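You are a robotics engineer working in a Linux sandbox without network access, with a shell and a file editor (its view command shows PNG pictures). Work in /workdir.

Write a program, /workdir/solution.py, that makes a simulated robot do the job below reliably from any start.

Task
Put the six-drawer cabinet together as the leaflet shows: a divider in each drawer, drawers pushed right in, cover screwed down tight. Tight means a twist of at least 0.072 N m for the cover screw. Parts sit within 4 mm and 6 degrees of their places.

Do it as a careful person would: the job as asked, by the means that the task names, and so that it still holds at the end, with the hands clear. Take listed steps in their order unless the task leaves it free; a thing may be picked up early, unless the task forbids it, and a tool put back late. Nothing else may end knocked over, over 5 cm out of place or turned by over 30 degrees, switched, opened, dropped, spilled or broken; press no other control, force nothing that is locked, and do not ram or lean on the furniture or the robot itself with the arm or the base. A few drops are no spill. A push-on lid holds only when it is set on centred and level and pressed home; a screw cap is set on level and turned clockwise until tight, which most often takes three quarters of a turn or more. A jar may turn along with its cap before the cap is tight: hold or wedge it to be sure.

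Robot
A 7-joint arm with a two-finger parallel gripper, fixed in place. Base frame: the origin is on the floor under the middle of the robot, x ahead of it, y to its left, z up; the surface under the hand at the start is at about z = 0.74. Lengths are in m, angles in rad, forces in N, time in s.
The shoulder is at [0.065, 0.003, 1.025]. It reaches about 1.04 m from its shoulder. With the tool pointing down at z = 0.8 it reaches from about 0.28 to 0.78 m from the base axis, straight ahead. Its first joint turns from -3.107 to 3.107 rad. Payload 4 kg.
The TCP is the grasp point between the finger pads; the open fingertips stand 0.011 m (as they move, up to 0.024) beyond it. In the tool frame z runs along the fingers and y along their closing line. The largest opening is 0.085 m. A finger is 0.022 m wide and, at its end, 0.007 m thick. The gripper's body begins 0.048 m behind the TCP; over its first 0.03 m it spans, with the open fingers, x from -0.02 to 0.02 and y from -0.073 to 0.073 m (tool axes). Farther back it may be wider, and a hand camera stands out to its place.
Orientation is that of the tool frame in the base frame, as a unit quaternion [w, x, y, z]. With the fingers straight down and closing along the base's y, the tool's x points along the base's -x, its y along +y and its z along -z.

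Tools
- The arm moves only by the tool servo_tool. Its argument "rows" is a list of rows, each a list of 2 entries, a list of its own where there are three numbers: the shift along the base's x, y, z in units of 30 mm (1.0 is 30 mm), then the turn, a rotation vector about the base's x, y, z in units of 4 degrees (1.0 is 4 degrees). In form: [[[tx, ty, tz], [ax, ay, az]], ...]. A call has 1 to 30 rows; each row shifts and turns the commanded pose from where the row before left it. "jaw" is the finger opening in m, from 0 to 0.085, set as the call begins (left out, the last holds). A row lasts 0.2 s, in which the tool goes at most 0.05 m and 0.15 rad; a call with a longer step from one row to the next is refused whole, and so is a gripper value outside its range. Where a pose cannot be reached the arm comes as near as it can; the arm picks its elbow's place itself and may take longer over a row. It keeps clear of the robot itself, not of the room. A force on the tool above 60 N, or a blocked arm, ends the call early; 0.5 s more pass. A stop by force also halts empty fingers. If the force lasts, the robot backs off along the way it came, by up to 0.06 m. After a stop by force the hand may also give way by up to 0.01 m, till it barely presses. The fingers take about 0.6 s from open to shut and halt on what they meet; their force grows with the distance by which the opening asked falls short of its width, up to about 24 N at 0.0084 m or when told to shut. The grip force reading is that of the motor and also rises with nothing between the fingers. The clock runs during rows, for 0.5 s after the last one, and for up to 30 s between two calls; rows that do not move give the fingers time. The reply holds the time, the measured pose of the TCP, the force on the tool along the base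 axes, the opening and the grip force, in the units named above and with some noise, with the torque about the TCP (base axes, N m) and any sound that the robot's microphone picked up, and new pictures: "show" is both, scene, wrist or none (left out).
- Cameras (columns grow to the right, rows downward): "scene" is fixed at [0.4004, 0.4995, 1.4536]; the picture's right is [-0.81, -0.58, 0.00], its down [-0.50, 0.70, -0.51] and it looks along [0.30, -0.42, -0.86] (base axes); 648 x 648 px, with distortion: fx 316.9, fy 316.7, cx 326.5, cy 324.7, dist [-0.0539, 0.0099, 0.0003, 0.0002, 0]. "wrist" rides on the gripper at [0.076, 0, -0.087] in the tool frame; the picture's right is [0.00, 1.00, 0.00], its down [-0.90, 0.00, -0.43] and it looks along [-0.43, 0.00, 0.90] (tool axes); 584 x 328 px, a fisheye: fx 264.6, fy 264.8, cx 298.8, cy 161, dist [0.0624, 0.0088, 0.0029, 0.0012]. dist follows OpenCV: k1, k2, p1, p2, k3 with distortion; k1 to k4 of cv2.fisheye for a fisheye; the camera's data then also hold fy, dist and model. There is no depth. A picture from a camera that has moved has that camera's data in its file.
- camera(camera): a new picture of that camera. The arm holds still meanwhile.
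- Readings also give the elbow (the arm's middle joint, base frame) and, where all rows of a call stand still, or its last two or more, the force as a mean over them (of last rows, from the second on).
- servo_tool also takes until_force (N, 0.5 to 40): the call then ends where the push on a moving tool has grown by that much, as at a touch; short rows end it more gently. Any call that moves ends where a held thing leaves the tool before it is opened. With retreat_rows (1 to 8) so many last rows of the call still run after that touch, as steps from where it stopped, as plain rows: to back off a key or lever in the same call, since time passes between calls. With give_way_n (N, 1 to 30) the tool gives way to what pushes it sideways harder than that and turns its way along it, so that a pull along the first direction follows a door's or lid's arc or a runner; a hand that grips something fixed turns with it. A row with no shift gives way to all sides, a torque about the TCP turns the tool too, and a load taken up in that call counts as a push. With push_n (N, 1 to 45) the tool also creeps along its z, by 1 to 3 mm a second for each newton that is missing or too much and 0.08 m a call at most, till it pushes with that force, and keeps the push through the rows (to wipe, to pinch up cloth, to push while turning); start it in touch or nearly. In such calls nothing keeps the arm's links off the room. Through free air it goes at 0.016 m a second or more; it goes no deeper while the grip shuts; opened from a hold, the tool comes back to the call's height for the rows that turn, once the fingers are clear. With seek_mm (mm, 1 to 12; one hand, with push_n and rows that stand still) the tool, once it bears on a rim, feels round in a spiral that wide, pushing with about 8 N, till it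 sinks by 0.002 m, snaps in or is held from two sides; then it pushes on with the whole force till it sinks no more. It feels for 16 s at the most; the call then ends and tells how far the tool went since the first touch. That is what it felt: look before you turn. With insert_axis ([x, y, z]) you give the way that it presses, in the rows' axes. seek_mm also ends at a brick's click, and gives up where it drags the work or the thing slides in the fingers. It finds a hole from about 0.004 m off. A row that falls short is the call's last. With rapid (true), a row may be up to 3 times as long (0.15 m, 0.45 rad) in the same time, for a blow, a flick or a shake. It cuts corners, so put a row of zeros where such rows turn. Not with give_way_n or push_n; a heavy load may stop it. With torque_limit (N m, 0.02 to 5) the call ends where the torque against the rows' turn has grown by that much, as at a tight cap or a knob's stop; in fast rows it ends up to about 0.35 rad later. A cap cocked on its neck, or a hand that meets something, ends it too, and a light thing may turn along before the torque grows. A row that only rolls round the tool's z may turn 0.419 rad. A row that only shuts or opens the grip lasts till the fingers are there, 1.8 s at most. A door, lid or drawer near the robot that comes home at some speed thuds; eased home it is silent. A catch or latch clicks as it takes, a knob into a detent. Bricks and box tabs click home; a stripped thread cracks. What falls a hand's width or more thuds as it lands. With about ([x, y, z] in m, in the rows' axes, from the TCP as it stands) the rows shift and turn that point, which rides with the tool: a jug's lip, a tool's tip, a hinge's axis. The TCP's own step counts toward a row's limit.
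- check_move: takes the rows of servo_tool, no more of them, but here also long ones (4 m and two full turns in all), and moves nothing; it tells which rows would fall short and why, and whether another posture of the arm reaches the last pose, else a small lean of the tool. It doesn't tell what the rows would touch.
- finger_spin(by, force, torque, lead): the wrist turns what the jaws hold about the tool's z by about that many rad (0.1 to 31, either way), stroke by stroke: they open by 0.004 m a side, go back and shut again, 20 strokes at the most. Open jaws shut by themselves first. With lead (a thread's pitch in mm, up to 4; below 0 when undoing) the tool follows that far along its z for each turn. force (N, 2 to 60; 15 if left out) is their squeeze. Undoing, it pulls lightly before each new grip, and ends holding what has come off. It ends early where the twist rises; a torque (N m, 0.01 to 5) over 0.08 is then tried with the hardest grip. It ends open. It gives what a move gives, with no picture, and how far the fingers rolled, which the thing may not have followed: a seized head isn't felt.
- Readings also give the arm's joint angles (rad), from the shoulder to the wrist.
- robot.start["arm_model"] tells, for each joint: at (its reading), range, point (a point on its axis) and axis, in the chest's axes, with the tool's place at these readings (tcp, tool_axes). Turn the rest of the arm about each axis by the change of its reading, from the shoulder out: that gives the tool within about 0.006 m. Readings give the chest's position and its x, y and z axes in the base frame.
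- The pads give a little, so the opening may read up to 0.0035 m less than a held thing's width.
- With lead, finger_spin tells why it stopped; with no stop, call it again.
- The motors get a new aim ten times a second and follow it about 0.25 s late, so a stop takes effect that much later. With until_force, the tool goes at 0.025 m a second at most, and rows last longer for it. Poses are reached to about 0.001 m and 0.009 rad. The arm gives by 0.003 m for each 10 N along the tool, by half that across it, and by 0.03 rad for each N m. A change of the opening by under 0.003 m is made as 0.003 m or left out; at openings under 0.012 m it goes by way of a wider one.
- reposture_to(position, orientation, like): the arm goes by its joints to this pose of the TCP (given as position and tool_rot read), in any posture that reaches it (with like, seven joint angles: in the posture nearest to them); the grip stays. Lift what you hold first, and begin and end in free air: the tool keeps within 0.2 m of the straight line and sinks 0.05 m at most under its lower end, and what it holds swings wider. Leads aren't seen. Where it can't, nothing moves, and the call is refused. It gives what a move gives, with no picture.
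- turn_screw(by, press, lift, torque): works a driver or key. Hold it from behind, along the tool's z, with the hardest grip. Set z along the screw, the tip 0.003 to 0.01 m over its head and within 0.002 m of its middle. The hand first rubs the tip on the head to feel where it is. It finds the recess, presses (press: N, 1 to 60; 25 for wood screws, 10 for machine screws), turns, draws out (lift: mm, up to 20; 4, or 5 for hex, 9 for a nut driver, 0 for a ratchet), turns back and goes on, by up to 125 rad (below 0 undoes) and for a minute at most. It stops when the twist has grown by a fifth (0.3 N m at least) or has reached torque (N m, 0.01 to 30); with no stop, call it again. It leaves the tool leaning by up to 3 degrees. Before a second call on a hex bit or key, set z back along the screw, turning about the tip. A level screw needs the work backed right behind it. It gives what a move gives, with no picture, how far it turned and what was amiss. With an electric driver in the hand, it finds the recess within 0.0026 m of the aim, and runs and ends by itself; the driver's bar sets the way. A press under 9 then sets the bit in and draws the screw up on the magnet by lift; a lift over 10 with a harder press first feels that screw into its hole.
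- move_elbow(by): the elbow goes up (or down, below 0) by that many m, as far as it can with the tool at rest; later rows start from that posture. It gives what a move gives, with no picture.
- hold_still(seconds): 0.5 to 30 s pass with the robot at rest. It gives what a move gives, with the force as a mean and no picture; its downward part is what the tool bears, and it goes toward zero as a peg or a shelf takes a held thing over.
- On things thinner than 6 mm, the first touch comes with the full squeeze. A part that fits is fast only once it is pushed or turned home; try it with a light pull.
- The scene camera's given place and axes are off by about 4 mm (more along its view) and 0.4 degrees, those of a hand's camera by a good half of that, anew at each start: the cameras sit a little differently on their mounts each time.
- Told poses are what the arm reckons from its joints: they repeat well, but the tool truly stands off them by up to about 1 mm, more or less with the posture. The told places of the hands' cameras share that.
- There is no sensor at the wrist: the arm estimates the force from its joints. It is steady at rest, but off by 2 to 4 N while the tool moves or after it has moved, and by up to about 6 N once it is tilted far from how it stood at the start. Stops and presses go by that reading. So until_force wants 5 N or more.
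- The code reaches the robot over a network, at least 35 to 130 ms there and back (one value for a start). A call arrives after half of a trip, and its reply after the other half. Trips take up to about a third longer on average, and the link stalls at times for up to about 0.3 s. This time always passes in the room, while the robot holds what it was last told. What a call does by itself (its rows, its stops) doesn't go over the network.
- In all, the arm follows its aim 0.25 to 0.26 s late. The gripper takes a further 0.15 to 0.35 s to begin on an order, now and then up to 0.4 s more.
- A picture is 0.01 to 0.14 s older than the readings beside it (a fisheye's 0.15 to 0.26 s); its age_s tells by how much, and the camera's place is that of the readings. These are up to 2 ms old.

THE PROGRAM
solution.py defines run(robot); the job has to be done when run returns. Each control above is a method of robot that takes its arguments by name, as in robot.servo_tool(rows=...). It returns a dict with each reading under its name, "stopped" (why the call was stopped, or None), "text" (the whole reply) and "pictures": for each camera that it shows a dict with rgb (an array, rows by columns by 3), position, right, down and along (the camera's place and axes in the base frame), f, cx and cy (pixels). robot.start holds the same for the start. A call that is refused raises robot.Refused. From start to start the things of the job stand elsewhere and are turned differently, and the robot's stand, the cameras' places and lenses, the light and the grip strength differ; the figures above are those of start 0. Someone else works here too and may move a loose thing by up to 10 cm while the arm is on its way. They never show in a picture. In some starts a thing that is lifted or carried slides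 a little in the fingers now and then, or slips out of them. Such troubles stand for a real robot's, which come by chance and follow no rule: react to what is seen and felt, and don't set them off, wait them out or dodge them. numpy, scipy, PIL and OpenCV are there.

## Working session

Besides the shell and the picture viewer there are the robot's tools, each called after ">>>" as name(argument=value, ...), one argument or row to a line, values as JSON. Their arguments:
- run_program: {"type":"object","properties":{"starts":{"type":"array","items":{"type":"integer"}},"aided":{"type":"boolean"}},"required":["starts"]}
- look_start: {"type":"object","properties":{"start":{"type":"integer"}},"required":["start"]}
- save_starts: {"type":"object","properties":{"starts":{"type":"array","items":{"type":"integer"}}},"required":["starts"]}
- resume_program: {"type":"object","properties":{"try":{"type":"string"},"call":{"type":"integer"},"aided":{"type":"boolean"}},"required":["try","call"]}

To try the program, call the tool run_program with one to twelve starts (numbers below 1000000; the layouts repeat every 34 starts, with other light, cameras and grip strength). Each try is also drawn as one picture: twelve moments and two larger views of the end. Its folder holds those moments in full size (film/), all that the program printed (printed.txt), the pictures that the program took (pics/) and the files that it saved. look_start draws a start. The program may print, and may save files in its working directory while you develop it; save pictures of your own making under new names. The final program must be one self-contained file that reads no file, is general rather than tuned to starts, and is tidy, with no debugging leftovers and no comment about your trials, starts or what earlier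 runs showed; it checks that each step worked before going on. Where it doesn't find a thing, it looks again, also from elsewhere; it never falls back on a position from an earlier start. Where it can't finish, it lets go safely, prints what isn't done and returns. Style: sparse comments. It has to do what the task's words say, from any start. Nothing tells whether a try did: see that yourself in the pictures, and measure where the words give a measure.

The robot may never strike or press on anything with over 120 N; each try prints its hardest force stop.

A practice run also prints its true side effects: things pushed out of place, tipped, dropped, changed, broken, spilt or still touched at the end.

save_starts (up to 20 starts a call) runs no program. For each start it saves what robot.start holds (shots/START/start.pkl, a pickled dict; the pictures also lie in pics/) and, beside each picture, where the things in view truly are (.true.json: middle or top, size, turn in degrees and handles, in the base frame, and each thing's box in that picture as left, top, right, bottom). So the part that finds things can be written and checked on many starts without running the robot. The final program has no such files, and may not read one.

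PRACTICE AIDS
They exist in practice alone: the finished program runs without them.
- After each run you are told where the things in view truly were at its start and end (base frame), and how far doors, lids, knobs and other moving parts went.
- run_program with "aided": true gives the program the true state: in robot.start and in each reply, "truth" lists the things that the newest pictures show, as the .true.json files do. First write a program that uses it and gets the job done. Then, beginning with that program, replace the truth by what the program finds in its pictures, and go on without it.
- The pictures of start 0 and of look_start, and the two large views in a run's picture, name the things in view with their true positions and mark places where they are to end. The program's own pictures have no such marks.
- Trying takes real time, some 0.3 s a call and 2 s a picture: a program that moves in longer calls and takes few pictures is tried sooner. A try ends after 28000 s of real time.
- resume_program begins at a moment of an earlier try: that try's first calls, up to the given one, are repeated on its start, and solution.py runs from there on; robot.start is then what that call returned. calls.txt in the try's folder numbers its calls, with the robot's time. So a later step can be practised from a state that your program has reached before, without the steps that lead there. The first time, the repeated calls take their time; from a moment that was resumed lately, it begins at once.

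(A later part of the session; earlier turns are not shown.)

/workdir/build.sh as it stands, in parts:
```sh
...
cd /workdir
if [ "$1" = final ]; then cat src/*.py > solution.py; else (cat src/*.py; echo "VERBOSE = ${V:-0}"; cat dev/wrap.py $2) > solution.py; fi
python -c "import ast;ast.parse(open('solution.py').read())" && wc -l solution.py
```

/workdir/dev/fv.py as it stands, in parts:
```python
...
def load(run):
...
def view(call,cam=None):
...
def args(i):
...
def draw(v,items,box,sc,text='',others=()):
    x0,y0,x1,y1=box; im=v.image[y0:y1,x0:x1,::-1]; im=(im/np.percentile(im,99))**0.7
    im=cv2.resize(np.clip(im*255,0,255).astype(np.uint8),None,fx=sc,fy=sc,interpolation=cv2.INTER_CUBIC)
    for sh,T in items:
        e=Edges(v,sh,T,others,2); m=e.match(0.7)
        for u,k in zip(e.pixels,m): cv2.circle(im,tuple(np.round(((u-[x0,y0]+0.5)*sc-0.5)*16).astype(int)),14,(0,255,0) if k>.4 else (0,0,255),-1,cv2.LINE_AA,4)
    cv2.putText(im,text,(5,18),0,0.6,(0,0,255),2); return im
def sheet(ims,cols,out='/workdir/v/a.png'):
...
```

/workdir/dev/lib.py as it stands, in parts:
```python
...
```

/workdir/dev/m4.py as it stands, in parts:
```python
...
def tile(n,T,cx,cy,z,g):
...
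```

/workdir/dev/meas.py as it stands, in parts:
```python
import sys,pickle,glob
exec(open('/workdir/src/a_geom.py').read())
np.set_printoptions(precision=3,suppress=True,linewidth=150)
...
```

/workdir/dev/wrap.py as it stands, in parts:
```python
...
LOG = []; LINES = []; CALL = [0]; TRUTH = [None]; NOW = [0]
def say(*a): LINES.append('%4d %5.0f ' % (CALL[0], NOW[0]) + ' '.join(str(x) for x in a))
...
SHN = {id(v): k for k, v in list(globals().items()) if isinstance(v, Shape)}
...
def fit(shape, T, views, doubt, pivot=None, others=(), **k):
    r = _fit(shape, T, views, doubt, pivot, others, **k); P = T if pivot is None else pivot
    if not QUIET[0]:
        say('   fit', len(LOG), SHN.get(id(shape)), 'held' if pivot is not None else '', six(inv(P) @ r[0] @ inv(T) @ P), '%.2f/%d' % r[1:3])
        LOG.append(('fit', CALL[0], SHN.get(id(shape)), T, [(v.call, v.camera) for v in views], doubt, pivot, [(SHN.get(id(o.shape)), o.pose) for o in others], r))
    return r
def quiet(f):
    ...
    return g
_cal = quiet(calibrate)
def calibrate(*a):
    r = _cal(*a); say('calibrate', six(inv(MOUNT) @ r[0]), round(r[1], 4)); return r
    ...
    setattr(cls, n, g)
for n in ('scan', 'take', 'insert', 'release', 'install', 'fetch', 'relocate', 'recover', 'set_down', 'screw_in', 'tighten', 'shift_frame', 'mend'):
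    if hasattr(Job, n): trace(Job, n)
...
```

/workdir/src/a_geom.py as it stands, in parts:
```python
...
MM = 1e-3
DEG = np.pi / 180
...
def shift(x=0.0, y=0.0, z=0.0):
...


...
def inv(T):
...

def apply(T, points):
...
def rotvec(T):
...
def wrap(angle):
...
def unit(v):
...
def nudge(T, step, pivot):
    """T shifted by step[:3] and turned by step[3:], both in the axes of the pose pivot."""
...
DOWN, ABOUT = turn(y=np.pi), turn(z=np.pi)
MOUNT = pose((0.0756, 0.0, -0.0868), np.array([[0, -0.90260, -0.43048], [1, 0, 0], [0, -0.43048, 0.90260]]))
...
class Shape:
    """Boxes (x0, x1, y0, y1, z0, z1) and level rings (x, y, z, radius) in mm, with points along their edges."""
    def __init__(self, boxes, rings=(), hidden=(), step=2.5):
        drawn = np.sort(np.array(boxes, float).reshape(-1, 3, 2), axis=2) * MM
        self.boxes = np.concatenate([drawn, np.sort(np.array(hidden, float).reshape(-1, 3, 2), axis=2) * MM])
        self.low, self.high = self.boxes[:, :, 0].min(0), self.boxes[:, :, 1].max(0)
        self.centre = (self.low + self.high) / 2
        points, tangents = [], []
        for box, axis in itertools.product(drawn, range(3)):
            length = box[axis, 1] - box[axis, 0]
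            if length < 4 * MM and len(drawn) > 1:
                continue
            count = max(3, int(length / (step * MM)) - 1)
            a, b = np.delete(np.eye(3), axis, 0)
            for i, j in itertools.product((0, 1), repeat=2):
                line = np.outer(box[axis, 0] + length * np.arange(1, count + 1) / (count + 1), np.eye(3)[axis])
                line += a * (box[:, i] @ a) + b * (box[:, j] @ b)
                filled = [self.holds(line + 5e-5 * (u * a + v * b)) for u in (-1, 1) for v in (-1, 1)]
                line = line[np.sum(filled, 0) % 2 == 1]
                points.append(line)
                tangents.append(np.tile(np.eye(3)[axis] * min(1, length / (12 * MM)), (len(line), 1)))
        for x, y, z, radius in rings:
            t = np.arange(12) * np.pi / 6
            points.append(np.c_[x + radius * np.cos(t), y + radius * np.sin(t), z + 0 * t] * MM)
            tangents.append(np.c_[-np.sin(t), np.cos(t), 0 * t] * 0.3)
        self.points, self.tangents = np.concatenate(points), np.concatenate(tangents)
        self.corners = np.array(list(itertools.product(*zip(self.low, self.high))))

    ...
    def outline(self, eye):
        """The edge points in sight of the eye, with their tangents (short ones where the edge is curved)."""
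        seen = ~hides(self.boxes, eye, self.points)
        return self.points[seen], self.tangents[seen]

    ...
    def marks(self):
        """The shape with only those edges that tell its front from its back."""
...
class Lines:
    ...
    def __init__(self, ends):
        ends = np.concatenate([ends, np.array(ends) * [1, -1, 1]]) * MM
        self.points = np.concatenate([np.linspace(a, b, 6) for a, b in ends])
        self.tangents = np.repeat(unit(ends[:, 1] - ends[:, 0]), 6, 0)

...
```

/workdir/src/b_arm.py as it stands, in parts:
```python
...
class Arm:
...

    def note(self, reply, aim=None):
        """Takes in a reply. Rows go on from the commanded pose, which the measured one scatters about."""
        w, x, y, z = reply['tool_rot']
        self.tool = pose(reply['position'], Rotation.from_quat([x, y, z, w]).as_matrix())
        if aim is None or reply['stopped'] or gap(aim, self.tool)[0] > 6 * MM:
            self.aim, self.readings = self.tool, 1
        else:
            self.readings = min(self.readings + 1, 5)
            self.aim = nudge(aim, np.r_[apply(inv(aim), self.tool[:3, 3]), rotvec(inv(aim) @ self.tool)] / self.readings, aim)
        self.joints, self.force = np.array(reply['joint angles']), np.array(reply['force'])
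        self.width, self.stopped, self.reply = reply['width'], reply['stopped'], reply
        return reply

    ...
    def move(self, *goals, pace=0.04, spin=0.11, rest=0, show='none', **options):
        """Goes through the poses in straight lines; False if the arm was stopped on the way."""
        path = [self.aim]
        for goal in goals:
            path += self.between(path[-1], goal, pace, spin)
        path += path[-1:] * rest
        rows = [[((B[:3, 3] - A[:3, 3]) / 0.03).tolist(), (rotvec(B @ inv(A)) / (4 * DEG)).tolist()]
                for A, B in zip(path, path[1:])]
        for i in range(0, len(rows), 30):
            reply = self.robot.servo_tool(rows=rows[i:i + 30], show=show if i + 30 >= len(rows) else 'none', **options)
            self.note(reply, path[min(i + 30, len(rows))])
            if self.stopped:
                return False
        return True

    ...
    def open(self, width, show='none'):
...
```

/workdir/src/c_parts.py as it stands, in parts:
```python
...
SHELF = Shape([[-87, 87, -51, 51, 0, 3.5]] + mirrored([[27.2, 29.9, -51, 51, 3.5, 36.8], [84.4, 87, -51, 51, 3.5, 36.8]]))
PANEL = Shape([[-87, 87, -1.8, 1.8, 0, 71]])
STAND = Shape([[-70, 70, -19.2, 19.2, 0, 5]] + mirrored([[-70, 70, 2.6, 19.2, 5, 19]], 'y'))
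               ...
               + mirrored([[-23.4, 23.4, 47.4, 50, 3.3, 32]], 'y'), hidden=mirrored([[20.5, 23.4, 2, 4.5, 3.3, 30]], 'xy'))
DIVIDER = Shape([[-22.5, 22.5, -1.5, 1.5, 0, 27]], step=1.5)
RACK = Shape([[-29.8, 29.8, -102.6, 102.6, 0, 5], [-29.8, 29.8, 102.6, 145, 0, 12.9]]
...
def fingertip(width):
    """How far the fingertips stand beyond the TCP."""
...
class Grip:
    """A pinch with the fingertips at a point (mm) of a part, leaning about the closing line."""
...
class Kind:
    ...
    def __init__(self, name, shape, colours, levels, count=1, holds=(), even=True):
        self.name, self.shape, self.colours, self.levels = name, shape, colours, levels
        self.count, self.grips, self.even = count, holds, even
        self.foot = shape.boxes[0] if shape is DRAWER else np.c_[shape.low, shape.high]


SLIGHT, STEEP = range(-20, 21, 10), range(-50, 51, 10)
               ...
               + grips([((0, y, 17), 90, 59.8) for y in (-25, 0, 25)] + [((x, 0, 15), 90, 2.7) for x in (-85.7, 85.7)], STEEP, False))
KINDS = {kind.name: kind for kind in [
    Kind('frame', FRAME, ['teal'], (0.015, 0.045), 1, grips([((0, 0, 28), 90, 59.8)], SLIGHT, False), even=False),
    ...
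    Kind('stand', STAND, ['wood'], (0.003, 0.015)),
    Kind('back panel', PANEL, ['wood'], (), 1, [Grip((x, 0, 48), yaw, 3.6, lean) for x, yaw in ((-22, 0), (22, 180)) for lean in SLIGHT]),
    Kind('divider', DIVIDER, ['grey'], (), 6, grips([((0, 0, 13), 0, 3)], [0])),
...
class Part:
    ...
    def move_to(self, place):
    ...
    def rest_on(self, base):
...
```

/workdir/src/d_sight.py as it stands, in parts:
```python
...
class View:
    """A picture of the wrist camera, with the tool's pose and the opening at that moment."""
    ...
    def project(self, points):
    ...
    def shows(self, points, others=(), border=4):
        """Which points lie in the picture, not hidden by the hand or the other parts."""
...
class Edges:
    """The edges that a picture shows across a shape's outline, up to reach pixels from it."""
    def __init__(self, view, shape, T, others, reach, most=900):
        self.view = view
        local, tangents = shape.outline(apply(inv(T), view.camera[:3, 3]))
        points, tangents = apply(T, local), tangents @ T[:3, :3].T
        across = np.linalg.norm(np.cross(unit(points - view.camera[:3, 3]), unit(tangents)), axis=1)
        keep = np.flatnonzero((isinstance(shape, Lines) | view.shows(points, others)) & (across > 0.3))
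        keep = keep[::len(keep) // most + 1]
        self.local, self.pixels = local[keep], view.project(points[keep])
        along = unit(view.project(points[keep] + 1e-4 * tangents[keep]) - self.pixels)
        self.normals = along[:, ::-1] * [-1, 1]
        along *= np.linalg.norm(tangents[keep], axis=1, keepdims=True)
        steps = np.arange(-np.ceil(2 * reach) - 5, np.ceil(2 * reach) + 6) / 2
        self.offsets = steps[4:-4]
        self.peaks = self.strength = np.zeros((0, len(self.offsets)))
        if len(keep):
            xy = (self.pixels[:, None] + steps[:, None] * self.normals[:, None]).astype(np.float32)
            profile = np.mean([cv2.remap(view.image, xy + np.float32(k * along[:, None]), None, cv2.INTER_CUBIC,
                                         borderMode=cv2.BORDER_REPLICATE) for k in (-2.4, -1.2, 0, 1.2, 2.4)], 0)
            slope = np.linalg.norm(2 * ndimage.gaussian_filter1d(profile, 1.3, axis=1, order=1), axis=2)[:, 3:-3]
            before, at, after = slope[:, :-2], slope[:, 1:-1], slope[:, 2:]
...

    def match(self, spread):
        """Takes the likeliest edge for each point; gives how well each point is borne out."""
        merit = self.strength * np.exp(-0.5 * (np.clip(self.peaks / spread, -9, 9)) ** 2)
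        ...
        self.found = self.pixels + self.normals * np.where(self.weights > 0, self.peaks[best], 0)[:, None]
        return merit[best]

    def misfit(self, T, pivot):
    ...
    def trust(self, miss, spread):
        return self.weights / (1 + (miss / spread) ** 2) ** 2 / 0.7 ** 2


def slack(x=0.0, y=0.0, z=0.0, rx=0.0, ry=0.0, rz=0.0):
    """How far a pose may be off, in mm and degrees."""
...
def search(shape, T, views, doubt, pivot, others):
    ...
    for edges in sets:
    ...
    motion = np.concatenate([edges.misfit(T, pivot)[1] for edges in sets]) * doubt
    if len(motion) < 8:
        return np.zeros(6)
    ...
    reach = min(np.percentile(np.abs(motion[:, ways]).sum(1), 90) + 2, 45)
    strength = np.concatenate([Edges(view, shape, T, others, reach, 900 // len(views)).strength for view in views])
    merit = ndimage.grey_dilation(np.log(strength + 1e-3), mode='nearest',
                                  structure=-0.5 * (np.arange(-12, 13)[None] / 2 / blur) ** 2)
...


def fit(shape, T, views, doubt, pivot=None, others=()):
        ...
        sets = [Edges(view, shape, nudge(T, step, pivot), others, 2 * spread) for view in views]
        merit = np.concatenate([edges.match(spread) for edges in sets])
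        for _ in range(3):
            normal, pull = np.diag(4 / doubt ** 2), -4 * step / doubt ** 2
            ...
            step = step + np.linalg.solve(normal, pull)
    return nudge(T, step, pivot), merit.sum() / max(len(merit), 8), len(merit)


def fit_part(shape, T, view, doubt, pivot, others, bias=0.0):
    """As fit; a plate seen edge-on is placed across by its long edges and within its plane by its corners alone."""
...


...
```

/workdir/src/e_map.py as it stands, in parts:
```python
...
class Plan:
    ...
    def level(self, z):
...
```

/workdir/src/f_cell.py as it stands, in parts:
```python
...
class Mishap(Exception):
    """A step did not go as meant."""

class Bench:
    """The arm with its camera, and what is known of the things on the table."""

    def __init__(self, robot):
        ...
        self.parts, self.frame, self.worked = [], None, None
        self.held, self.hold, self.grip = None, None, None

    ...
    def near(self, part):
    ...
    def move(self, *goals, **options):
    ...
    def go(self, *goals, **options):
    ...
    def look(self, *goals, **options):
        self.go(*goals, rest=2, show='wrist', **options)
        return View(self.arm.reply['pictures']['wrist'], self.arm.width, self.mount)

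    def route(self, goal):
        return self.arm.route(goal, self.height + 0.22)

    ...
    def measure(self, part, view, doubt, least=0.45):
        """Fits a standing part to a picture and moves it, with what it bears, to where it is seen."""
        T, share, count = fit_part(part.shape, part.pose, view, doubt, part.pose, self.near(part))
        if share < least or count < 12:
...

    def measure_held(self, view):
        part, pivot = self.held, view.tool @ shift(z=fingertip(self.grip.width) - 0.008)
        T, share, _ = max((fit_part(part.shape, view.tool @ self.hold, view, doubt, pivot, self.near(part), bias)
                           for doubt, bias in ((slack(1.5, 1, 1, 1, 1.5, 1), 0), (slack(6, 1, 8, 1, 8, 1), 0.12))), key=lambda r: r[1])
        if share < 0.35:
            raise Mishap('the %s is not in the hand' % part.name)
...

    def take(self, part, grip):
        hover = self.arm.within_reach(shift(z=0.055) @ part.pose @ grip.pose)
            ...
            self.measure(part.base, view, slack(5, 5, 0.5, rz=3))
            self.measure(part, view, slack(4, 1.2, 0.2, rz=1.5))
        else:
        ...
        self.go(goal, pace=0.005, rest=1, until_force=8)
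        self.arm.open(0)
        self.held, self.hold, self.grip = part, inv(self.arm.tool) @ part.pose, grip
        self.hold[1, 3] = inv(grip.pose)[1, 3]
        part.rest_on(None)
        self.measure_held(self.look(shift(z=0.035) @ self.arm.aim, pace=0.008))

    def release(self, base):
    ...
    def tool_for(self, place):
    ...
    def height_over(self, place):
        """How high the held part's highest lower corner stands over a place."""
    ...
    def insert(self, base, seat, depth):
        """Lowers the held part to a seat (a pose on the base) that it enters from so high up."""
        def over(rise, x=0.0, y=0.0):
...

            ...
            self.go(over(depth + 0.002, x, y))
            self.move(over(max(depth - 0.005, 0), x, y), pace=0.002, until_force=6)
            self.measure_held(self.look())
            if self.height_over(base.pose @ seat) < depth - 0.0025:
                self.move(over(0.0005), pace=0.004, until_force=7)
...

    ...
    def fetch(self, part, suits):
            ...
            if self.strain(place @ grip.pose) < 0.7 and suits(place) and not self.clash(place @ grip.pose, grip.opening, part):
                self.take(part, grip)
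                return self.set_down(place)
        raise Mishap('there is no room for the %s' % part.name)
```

View /workdir/v/a.png

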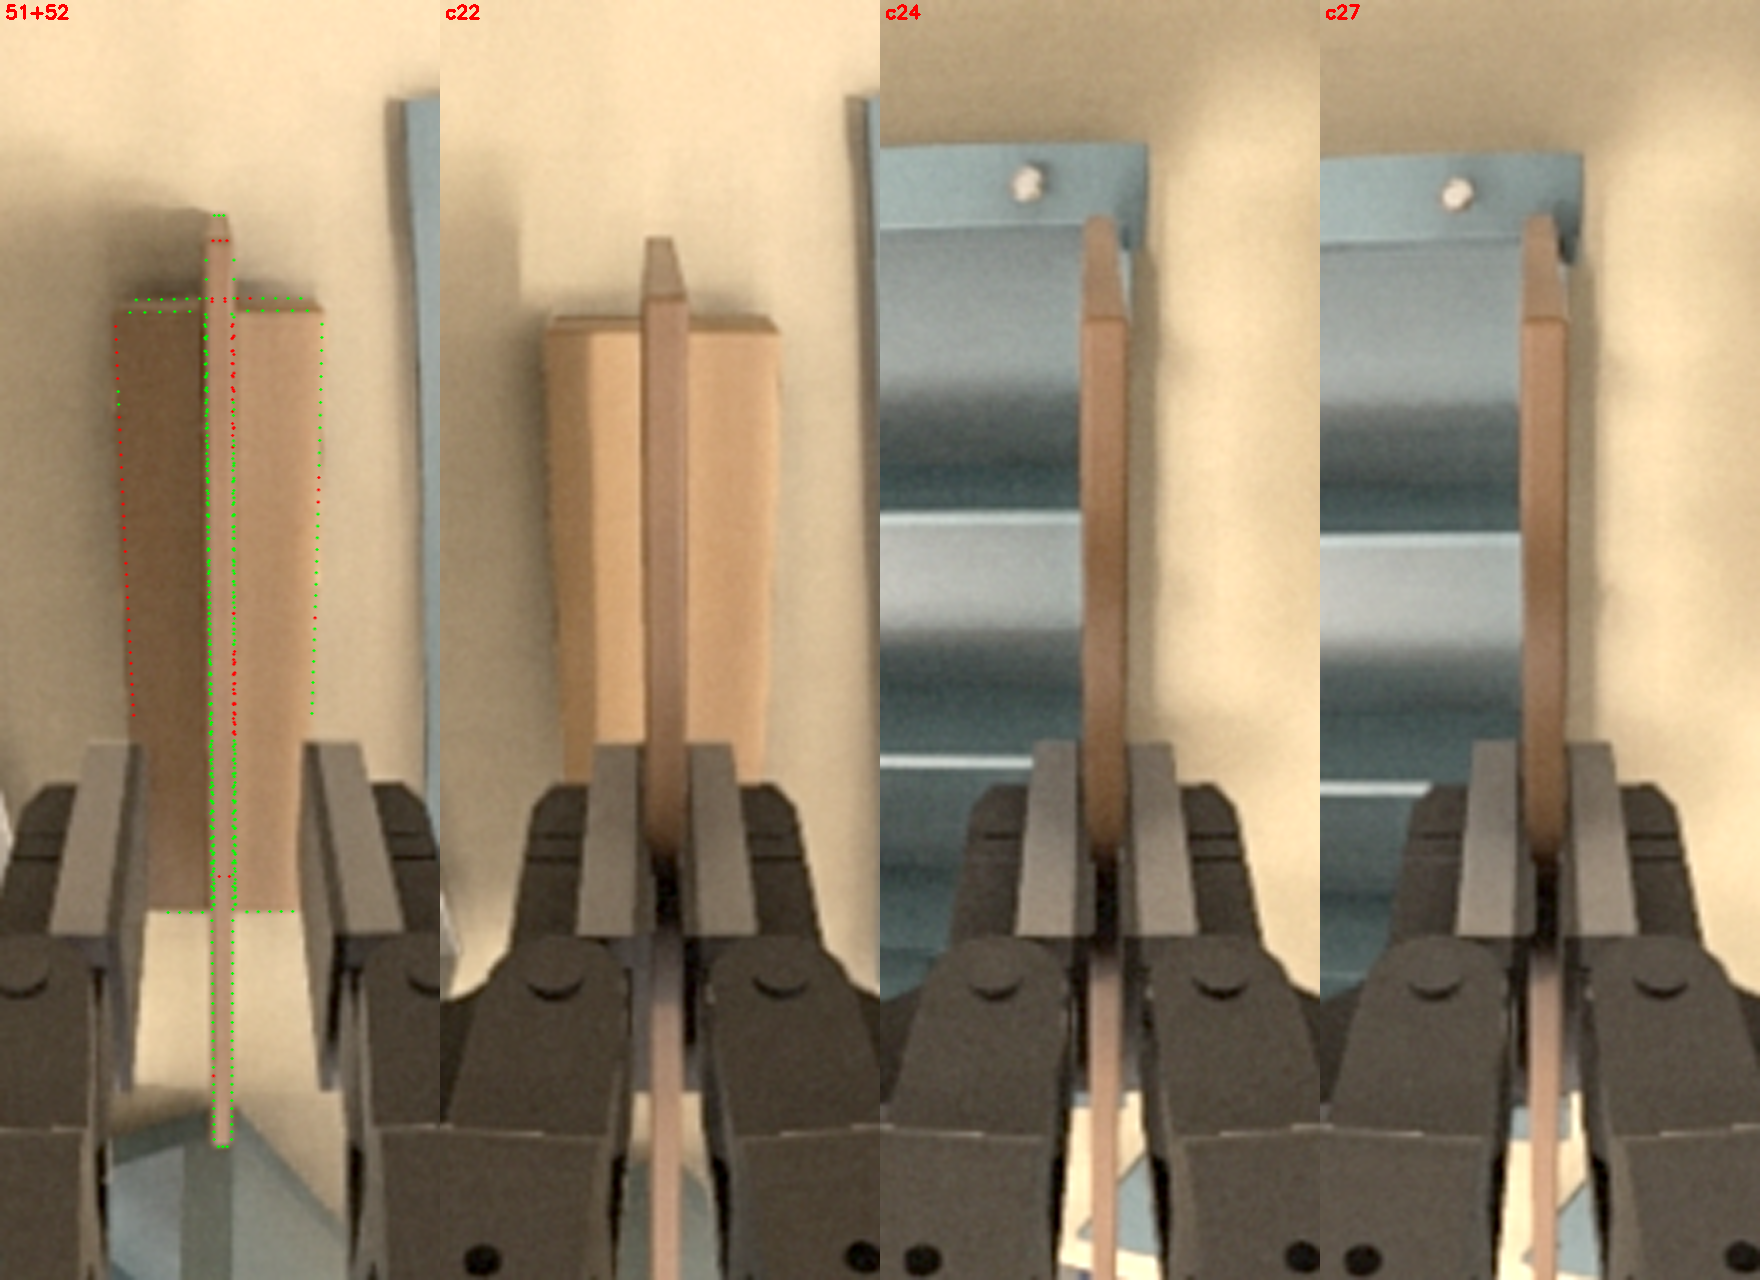

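```bash
cd /workdir && python - <<'E'
s=open('src/a_geom.py').read()
a=s.index("            count = max(3"); b=s.index("            a, b = np.delete")
s=s[:a]+'''            spots = np.linspace(0.4, 0.6, 7) if length < 4 * MM else np.linspace(0, 1, max(3, int(length / step / MM) + 1))[1:-1]
'''+s[b:]
s=s.replace("line = np.outer(box[axis, 0] + length * np.arange(1, count + 1) / (count + 1), np.eye(3)[axis])","line = np.outer(box[axis, 0] + length * spots, np.eye(3)[axis])")
s=s.replace("np.tile(np.eye(3)[axis] * min(1, length / (12 * MM)), (len(line), 1))","np.tile(np.eye(3)[axis] * length, (len(line), 1))")
s=s.replace("np.c_[-np.sin(t), np.cos(t), 0 * t] * 0.3)","np.c_[-np.sin(t), np.cos(t), 0 * t] * radius * MM)")
s=s.replace("with their tangents (short ones where the edge is curved)","with tangents as long as the edges run straight")
s=s.replace("np.repeat(unit(ends[:, 1] - ends[:, 0]), 6, 0)","np.repeat(ends[:, 1] - ends[:, 0], 6, 0)")
open('src/a_geom.py','w').write(s)
s=open('src/d_sight.py').read()
a=s.index("        across = np.linalg.norm(np.cross"); b=s.index("        steps = np.arange(-np.ceil")
s=s[:a]+'''        pixels = view.project(points)
        along = (view.project(points + 1e-3 * tangents) - pixels) / 1e-3
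        length = np.linalg.norm(along, axis=1)
        keep = np.flatnonzero((isinstance(shape, Lines) | view.shows(points, others)) & (length > 2))
        keep = keep[::len(keep) // most + 1]
        self.local, self.pixels, self.normals = local[keep], pixels[keep], unit(along[keep])[:, ::-1] * [-1, 1]
        self.worth = np.minimum(2 * np.linalg.norm(np.cross(unit(points - view.camera[:3, 3]), unit(tangents)), axis=1), 1)[keep]
        along = unit(along[keep]) * np.clip(length[keep, None] / 10, 0.25, 1)
'''+s[b:]
s=s.replace('''gives how well each point is borne out."""''','''gives how many points' worth of the outline are borne out."""''').replace("        return merit[best]\n","        return merit[best] @ self.worth\n")
s=s.replace("return self.weights / (1","return self.weights * self.worth / (1")
s=s.replace("if len(motion) < 8:","if len(motion) < 3:")
s=s.replace('''    strength = np.concatenate([Edges(view, shape, T, others, reach, 900 // len(views)).strength for view in views])
''','''    sets = [Edges(view, shape, T, others, reach, 900 // len(views)) for view in views]
    strength = np.concatenate([edges.strength * edges.worth[:, None] for edges in sets])
''')
s=s.replace("        merit = np.concatenate([edges.match(spread) for edges in sets])\n","        merit, count = sum(edges.match(spread) for edges in sets), sum(edges.worth.sum() for edges in sets)\n").replace("merit.sum() / max(len(merit), 8), len(merit)","merit / max(count, 8), count")
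a=s.index("def fit_part"); b=s.index("def calibrate")
s=s[:a]+'''def fit_held(shape, T, view, pivot, others):
    """As fit, for a part between the pads: it can slide and swivel along them, and hardly move across them."""
    T = fit(shape, T, [view], slack(0, 1, 0, 1, 0, 1), pivot, others)[0] if len(shape.boxes) == 1 else T
    best = fit(shape, T, [view], slack(1.5, 0.7, 1.2, 0.7, 1.2, 0.7), pivot, others)
    for swivel in (0, -4, 4, -8, 8, -13, 13):
        slid = fit(shape, nudge(T, slack(z=2, ry=swivel), pivot), [view], slack(6, 0.7, 6, 0.7, 3, 0.7), pivot, others)
        margin = 0.04 + 0.002 * abs(swivel)
        if slid[1] - margin > best[1]:
            best = slid[0], slid[1] - margin, slid[2]
    return best


def support(shape, T, views, others=()):
    """The share of the outline that the pictures bear out; a middling one if little of it is seen."""
    sets = [Edges(view, shape, T, others, 2) for view in views]
    return (sum(edges.match(0.8) for edges in sets) + 3) / (sum(edges.worth.sum() for edges in sets) + 10)


def facing(shape, T, views, others=()):
    """By how much the pictures favour the pose over the same turned about."""
    return support(shape.marks(), T, views, others) - support(shape.marks(), T @ ABOUT, views, others)


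'''+s[b:]
open('src/d_sight.py','w').write(s)
s=open('src/c_parts.py').read()
s=s.replace("PANEL = Shape([[-87, 87, -1.8, 1.8, 0, 71]])","PANEL = Shape([[-87, 87, -1.8, 1.8, 0, 71]], step=5)").replace("0, 27]], step=1.5)","0, 27]], step=3)")
open('src/c_parts.py','w').write(s)
s=open('src/f_cell.py').read()
s=s.replace("fit_part(part.shape, part.pose, view, doubt, part.pose, self.near(part))","fit(part.shape, part.pose, [view], doubt, others=self.near(part))")
a=s.index("        T, share, _ = max((fit_part"); b=s.index("        if share < 0.35")
s=s[:a]+"        T, share, _ = fit_held(part.shape, view.tool @ self.hold, view, pivot, self.near(part))\n"+s[b:]
open('src/f_cell.py','w').write(s)
s=open('src/b_arm.py').read()
s=s.replace("def note(self, reply, aim=None):","def note(self, reply, aim=None, free=False):")
s=s.replace('''        else:
            self.readings = min(self.readings + 1, 5)
''','''        elif not free:
            self.aim = aim
        else:
            self.readings = min(self.readings + 1, 6)
''').replace("self.note(reply, path[min(i + 30, len(rows))])","self.note(reply, path[min(i + 30, len(rows))], bool(goals) and 'until_force' not in options)")
open('src/b_arm.py','w').write(s)
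s=open('dev/wrap.py').read()
s=s.replace("_cal = quiet(calibrate)","""_fh = quiet(fit_held)
def fit_held(shape, T, view, pivot, others):
    r = _fh(shape, T, view, pivot, others); P = pivot
    say('   HELD', len(LOG), SHN.get(id(shape)), six(inv(P) @ r[0] @ inv(T) @ P), '%.2f/%d' % r[1:3])
    LOG.append(('fit', CALL[0], SHN.get(id(shape)), T, [(view.call, view.camera)], None, pivot, [(SHN.get(id(o.shape)), o.pose) for o in others], r))
    return r
_cal = quiet(calibrate)""").replace("'held' if pivot is not None else '', ","")
open('dev/wrap.py','w').write(s)
E
cat > dev/q2.py <<'E'
exec(open('/workdir/dev/fv.py').read())
def six(D): return '(%.1f %.1f %.1f | %.1f %.1f %.1f)' % (*(D[:3, 3] * 1e3), *(rotvec(D) / DEG))
load('008_start2'); sh,T,vs,d,pv,o,r=args(63); H=inv(vs[0].tool)@T; ims=[]
for i in (63,70,78,90,99,111,120,132,141,153):
    sh,T,vs,d,pv,o,r=args(i); v=vs[0]; t=time.time(); r=fit_held(sh,v.tool@H,v,pv,o); print(i,six(inv(pv)@r[0]@inv(v.tool@H)@pv),round(r[1],2),round(r[2]),round(time.time()-t,2)); ims.append(draw(v,[(sh,r[0])],(275,40,325,120),7,str(i)))
sheet(ims,5)
load('007_start2'); sh,T,vs,d,pv,o,r=args(263); H=inv(vs[0].tool)@r[0]
for i in (263,268,273,282,288):
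    sh,T,vs,d,pv,o,r=args(i); v=vs[0]; t=time.time(); r=fit_held(sh,v.tool@H,v,pv,o); print(i,six(inv(pv)@r[0]@inv(v.tool@H)@pv),round(r[1],2),round(r[2]),round(time.time()-t,2))
for i in (112,117,122,131,137,162,167,212,237):
    sh,T,vs,d,pv,o,r=args(i); v=vs[0]; t=time.time(); r=fit_held(sh,T,v,pv,o); print(i,six(inv(pv)@r[0]@inv(T)@pv),round(r[1],2),round(r[2]),round(time.time()-t,2))
E
python dev/q2.py
```

```text
63 (-0.7 0.2 -0.2 | 0.1 -0.1 -0.1) 0.83 38 0.09Traceback (most recent call last):
  File "/workdir/dev/q2.py", line 5, in <module>
    sh,T,vs,d,pv,o,r=args(i); v=vs[0]; t=time.time(); r=fit_held(sh,v.tool@H,v,pv,o); print(i,six(inv(pv)@r[0]@inv(v.tool@H)@pv),round(r[1],2),round(r[2]),round(time.time()-t,2)); ims.append(draw(v,[(sh,r[0])],(275,40,325,120),7,str(i)))
                                                                                                                                                                                               ~~~~^^^^^^^^^^^^^^^^^^^^^^^^^^^^^^^^^^^^^^^^^
  File "<string>", line 24, in draw
TypeError: 'numpy.float64' object is not iterable
```

View /workdir/v/a.png

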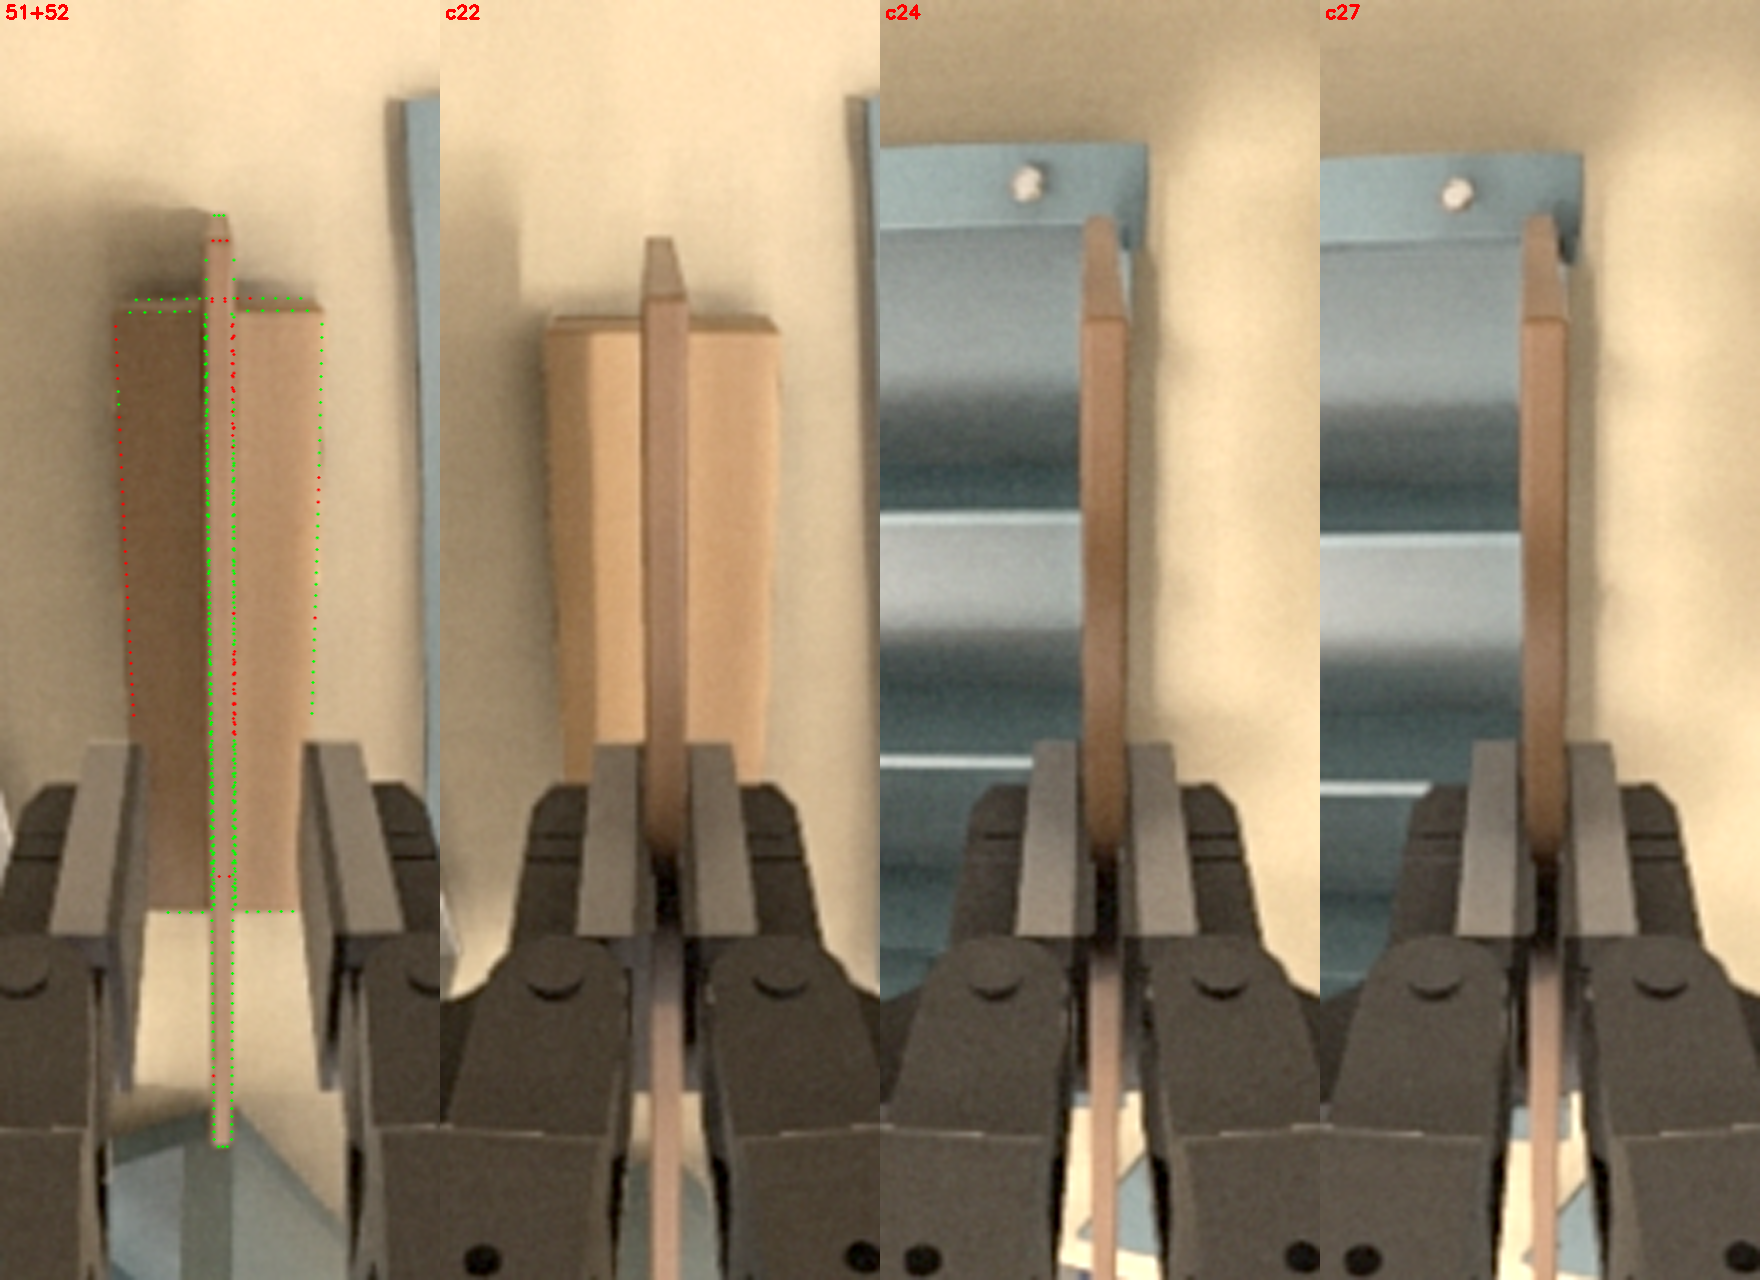

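```bash
cd /workdir && sed -i 's/m=e.match(0.7)$/e.match(0.7); m=e.weights*np.exp(-np.linalg.norm(e.found-e.pixels,axis=1)**2)/' dev/fv.py && python dev/q2.py
```

```text
63 (-0.7 0.2 -0.2 | 0.1 -0.1 -0.1) 0.83 38 0.11
70 (3.6 0.0 1.4 | -0.1 -8.0 -0.0) 0.88 29 0.1
78 (4.7 -0.0 2.2 | 0.0 -2.6 0.0) 0.86 41 0.1
90 (4.3 -0.0 2.3 | -0.1 -4.2 0.0) 0.83 35 0.1
99 (-6.0 -0.0 0.6 | -0.1 -7.2 0.0) 0.86 37 0.1
111 (4.5 -0.0 2.1 | -0.2 -4.2 0.0) 0.83 35 0.09
120 (4.5 -0.0 2.2 | -0.1 -4.2 0.0) 0.86 35 0.1
132 (4.9 -0.1 2.1 | -0.0 -4.3 0.1) 0.84 35 0.1
141 (-1.6 0.1 2.6 | -0.2 5.4 -0.0) 0.85 48 0.11
153 (4.3 -0.1 1.4 | -0.0 -8.0 0.1) 0.82 30 0.1
263 (-0.3 0.0 0.0 | -0.0 -0.2 -0.0) 0.91 50 0.13
268 (0.4 0.0 0.4 | -0.1 0.3 0.0) 0.88 41 0.13
273 (1.8 0.0 3.7 | -0.0 4.4 -0.1) 0.81 30 0.12
282 (2.1 0.0 -0.7 | -0.0 -1.3 -0.1) 0.81 30 0.12
288 (1.0 0.0 0.2 | -0.0 -0.3 -0.1) 0.87 29 0.12
112 (-0.2 0.8 0.0 | 0.0 0.4 -0.2) 0.76 280 0.22
117 (0.0 0.0 -0.1 | 0.1 -0.2 -0.1) 0.68 237 0.23
122 (0.1 0.1 0.1 | 0.0 -0.2 0.2) 0.68 226 0.21
131 (-0.2 -0.0 0.3 | 0.1 0.1 0.2) 0.66 221 0.19
137 (0.1 -0.1 -0.1 | 0.1 -0.9 -0.2) 0.72 106 0.12
162 (-0.6 0.5 -0.0 | -0.0 0.2 -0.0) 0.8 280 0.23
167 (0.0 -0.2 0.0 | -0.2 -0.0 -0.2) 0.66 279 0.24
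212 (0.1 0.8 -0.0 | -0.1 0.4 -0.3) 0.76 279 0.22
237 (-0.3 0.1 -0.1 | 0.2 -0.2 0.0) 0.56 227 0.19
```

```bash
cd /workdir && python - <<'E'
s=open('src/d_sight.py').read()
s=s.replace("    T = fit(shape, T, [view], slack(0, 1, 0, 1, 0, 1), pivot, others)[0] if len(shape.boxes) == 1 else T\n","")
s=s.replace("for swivel in (0, -4, 4, -8, 8, -13, 13):","for swivel in (0, -5, 5, -10, 10, -16, 16):").replace("slack(6, 0.7, 6, 0.7, 3, 0.7)","slack(6, 0.7, 6, 0.7, 3.5, 0.7)")
s=s.replace('''def support(''','''def plate_end(shape, T, view):
    """How far along its length a plate seen edge-on stands from T, by the lower corner nearer the camera."""
    side, offsets = np.sign(apply(inv(T), view.camera[:3, 3])[0]), np.arange(-55, 56) * 1e-4
    points = [[(side * (shape.high[0] + x), y * shape.high[1], 0) for y in (-0.5, -0.25, 0, 0.25, 0.5)] for x in offsets]
    profile = cv2.remap(view.image, np.float32(view.project(apply(T, points))), None, cv2.INTER_CUBIC).mean(1)
    slope = np.linalg.norm(5 * ndimage.gaussian_filter1d(profile, 3.5, axis=0, order=1), axis=1)[10:-10]
    peaks = (slope[1:-1] > np.maximum(slope[:-2], slope[2:])) & (slope[1:-1] > max(0.3 * slope.max(), 1.5 * view.faint))
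    return side * offsets[11:-11][peaks][0] if peaks.any() else np.inf


def support(''')
open('src/d_sight.py','w').write(s)
s=open('src/c_parts.py').read()
s=s.replace("[Grip((x, 0, 48), yaw, 3.6, lean) for x, yaw in ((-22, 0), (22, 180)) for lean in SLIGHT]","PANEL_GRIPS")
s=s.replace("KINDS = {","""# The panel is held off its middle, so that the camera looks down past one end.
PANEL_GRIPS = [Grip((side * max(0, 22 + 2.1 * lean), 0, 48), 90 + side * 90, 3.6, lean) for side in (-1, 1) for lean in SLIGHT]
KINDS = {""")
s=s.replace("        self.foot = shape","        self.plate = len(shape.boxes) == 1\n        self.foot = shape")
open('src/c_parts.py','w').write(s)
s=open('src/f_cell.py').read()
s=s.replace('''class Bench:''','''class Slid(Mishap):
    """A plate has shifted in the fingers; seen edge-on, it cannot be told how."""


class Bench:''')
a=s.index("    def measure_held("); b=s.index("    def take(")
s=s[:a]+'''    def measure_held(self, view, play=1.2 * MM):
        part, pivot = self.held, view.tool @ shift(z=fingertip(self.grip.width) - 0.008)
        if part.kind.plate:
            T, share, _ = fit(part.shape, view.tool @ self.hold, [view], slack(0, 1, 0, 0.3, 0, 0.8), pivot, self.near(part))
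        else:
            T, share, _ = fit_held(part.shape, view.tool @ self.hold, view, pivot, self.near(part))
        if share < 0.3:
            raise Mishap('the %s is not in the hand' % part.name)
        along = plate_end(part.shape, T, view) if part.kind.plate else 0
        if abs(along) > play:
            raise Slid('the %s has slid in the fingers' % part.name)
        self.hold = inv(view.tool) @ T @ shift(along)
        part.move_to(view.tool @ self.hold)

'''+s[b:]
s=s.replace("slack(4, 1.2, 0.2, rz=1.5))","slack(10, 1.2, 0, rz=1.5))")
s=s.replace('''        self.arm.open(0)
        self.held, self.hold, self.grip = part, inv(self.arm.tool) @ part.pose, grip
        self.hold[1, 3] = inv(grip.pose)[1, 3]
        part.rest_on(None)
        self.measure_held(self.look(shift(z=0.035) @ self.arm.aim, pace=0.008))
''','''        self.arm.open(0, 'wrist')
        view = self.view()
        self.held, self.hold, self.grip = part, inv(view.tool) @ part.pose, grip
        self.hold[1, 3] = inv(grip.pose)[1, 3]
        self.holder = part.base and (part.base, inv(part.base.pose) @ part.pose)
        part.rest_on(None)
        self.measure_held(view, 3 * MM)
        self.go(shift(z=0.035) @ self.arm.aim, pace=0.008)

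    def reseat(self):
        """Stands a plate that has slid back in its holder, where it settles level."""
        part, (holder, seat) = self.held, self.holder
        self.measure(holder, self.look(*self.route(self.tool_for(holder.pose @ shift(z=0.06) @ seat))), slack(5, 5, 0.5, rz=3))
        self.measure(holder, self.look(self.tool_for(holder.pose @ shift(z=0.032) @ seat)), slack(2, 2, 0.5, rz=1))
        self.move(self.tool_for(holder.pose @ shift(z=-0.002) @ seat), pace=0.003, until_force=10)
        self.release(holder)
        part.move_to(holder.pose @ seat)
        self.go(shift(z=0.055) @ self.arm.aim, pace=0.015)
''')
s=s.replace('''        self.go(*goals, rest=2, show='wrist', **options)
        return View(''','''        self.go(*goals, rest=2, show='wrist', **options)
        return self.view()

    def view(self):
        return View(''')
s=s.replace("self.held, self.hold, self.grip = None, None, None","self.held, self.hold, self.grip, self.holder = None, None, None, None")
s=s.replace("self.move(over(max(depth - 0.005, 0), x, y), pace=0.002, until_force=6)\n            self.measure_held(self.look())\n            if self.height_over(base.pose @ seat) < depth - 0.0025:","self.move(over(max(depth - 0.006, -0.001), x, y), pace=0.002, until_force=6)\n            self.measure_held(self.look())\n            if self.height_over(base.pose @ seat) < depth - 0.0025:")
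open('src/f_cell.py','w').write(s)
s=open('src/g_job.py').read()
s=s.replace('''        self.take(part, grip)
        self.insert(base, seat, depth)
''','''        for attempt in range(5):
            try:
                self.take(part, grip)
                self.insert(base, seat, depth)
                break
            except Slid:
                self.reseat()
''')
open('src/g_job.py','w').write(s)
s=open('dev/wrap.py').read()
s=s.replace("_cal = quiet(calibrate)","""_pe = plate_end
def plate_end(*a):
    r = _pe(*a); say('   end %.1f' % (r * 1e3)); return r
_cal = quiet(calibrate)""").replace("'fetch', ","'fetch', 'reseat', ")
open('dev/wrap.py','w').write(s)
E
cat > dev/q2.py <<'E'
exec(open('/workdir/dev/fv.py').read())
load('008_start2'); sh,T,vs,d,pv,o,r=args(63); H=inv(vs[0].tool)@T; ims=[]
for i in (63,70,78,90,99,111,120,132,141,153):
    sh,T,vs,d,pv,o,r=args(i); v=vs[0]; r=fit(sh,v.tool@H,[v],slack(0,1,0,.3,0,.8),pv,o); print(i,round(r[1],2),round(plate_end(sh,r[0],v)*1e3,1),end='; ')
load('007_start2'); sh,T,vs,d,pv,o,r=args(263); H=inv(vs[0].tool)@r[0]
for i in (263,268,273,282,288):
    sh,T,vs,d,pv,o,r=args(i); v=vs[0]; r=fit(sh,v.tool@H,[v],slack(0,1,0,.3,0,.8),pv,o); print(i,round(r[1],2),round(plate_end(sh,r[0],v)*1e3,1),end='; ')
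for g in PANEL_GRIPS: print(g.lean,(apply(g.pose,MOUNT[:3,3])*1e3).round(),end='')
E
python dev/q2.py
```

```text
63 0.5 0.8; 70 0.52 -2.3; 78 0.53 -2.4; 90 0.65 0.9; 99 0.54 -2.4; 111 0.59 0.4; 120 0.6 -0.1; 132 0.7 2.3; 141 0.61 -1.6; 153 0.64 2.8; 263 0.85 0.3; 268 0.66 1.1; 273 0.66 inf; 282 0.68 inf; 288 0.64 inf; -20 [-109.    0.  126.]-10 [-95.   0. 144.]0 [-98.   0. 159.]10 [-98.   0. 170.]20 [-97.   0. 178.]-20 [109.  -0. 126.]-10 [ 95.  -0. 144.]0 [ 98.  -0. 159.]10 [ 98.  -0. 170.]20 [ 97.  -0. 178.]
```

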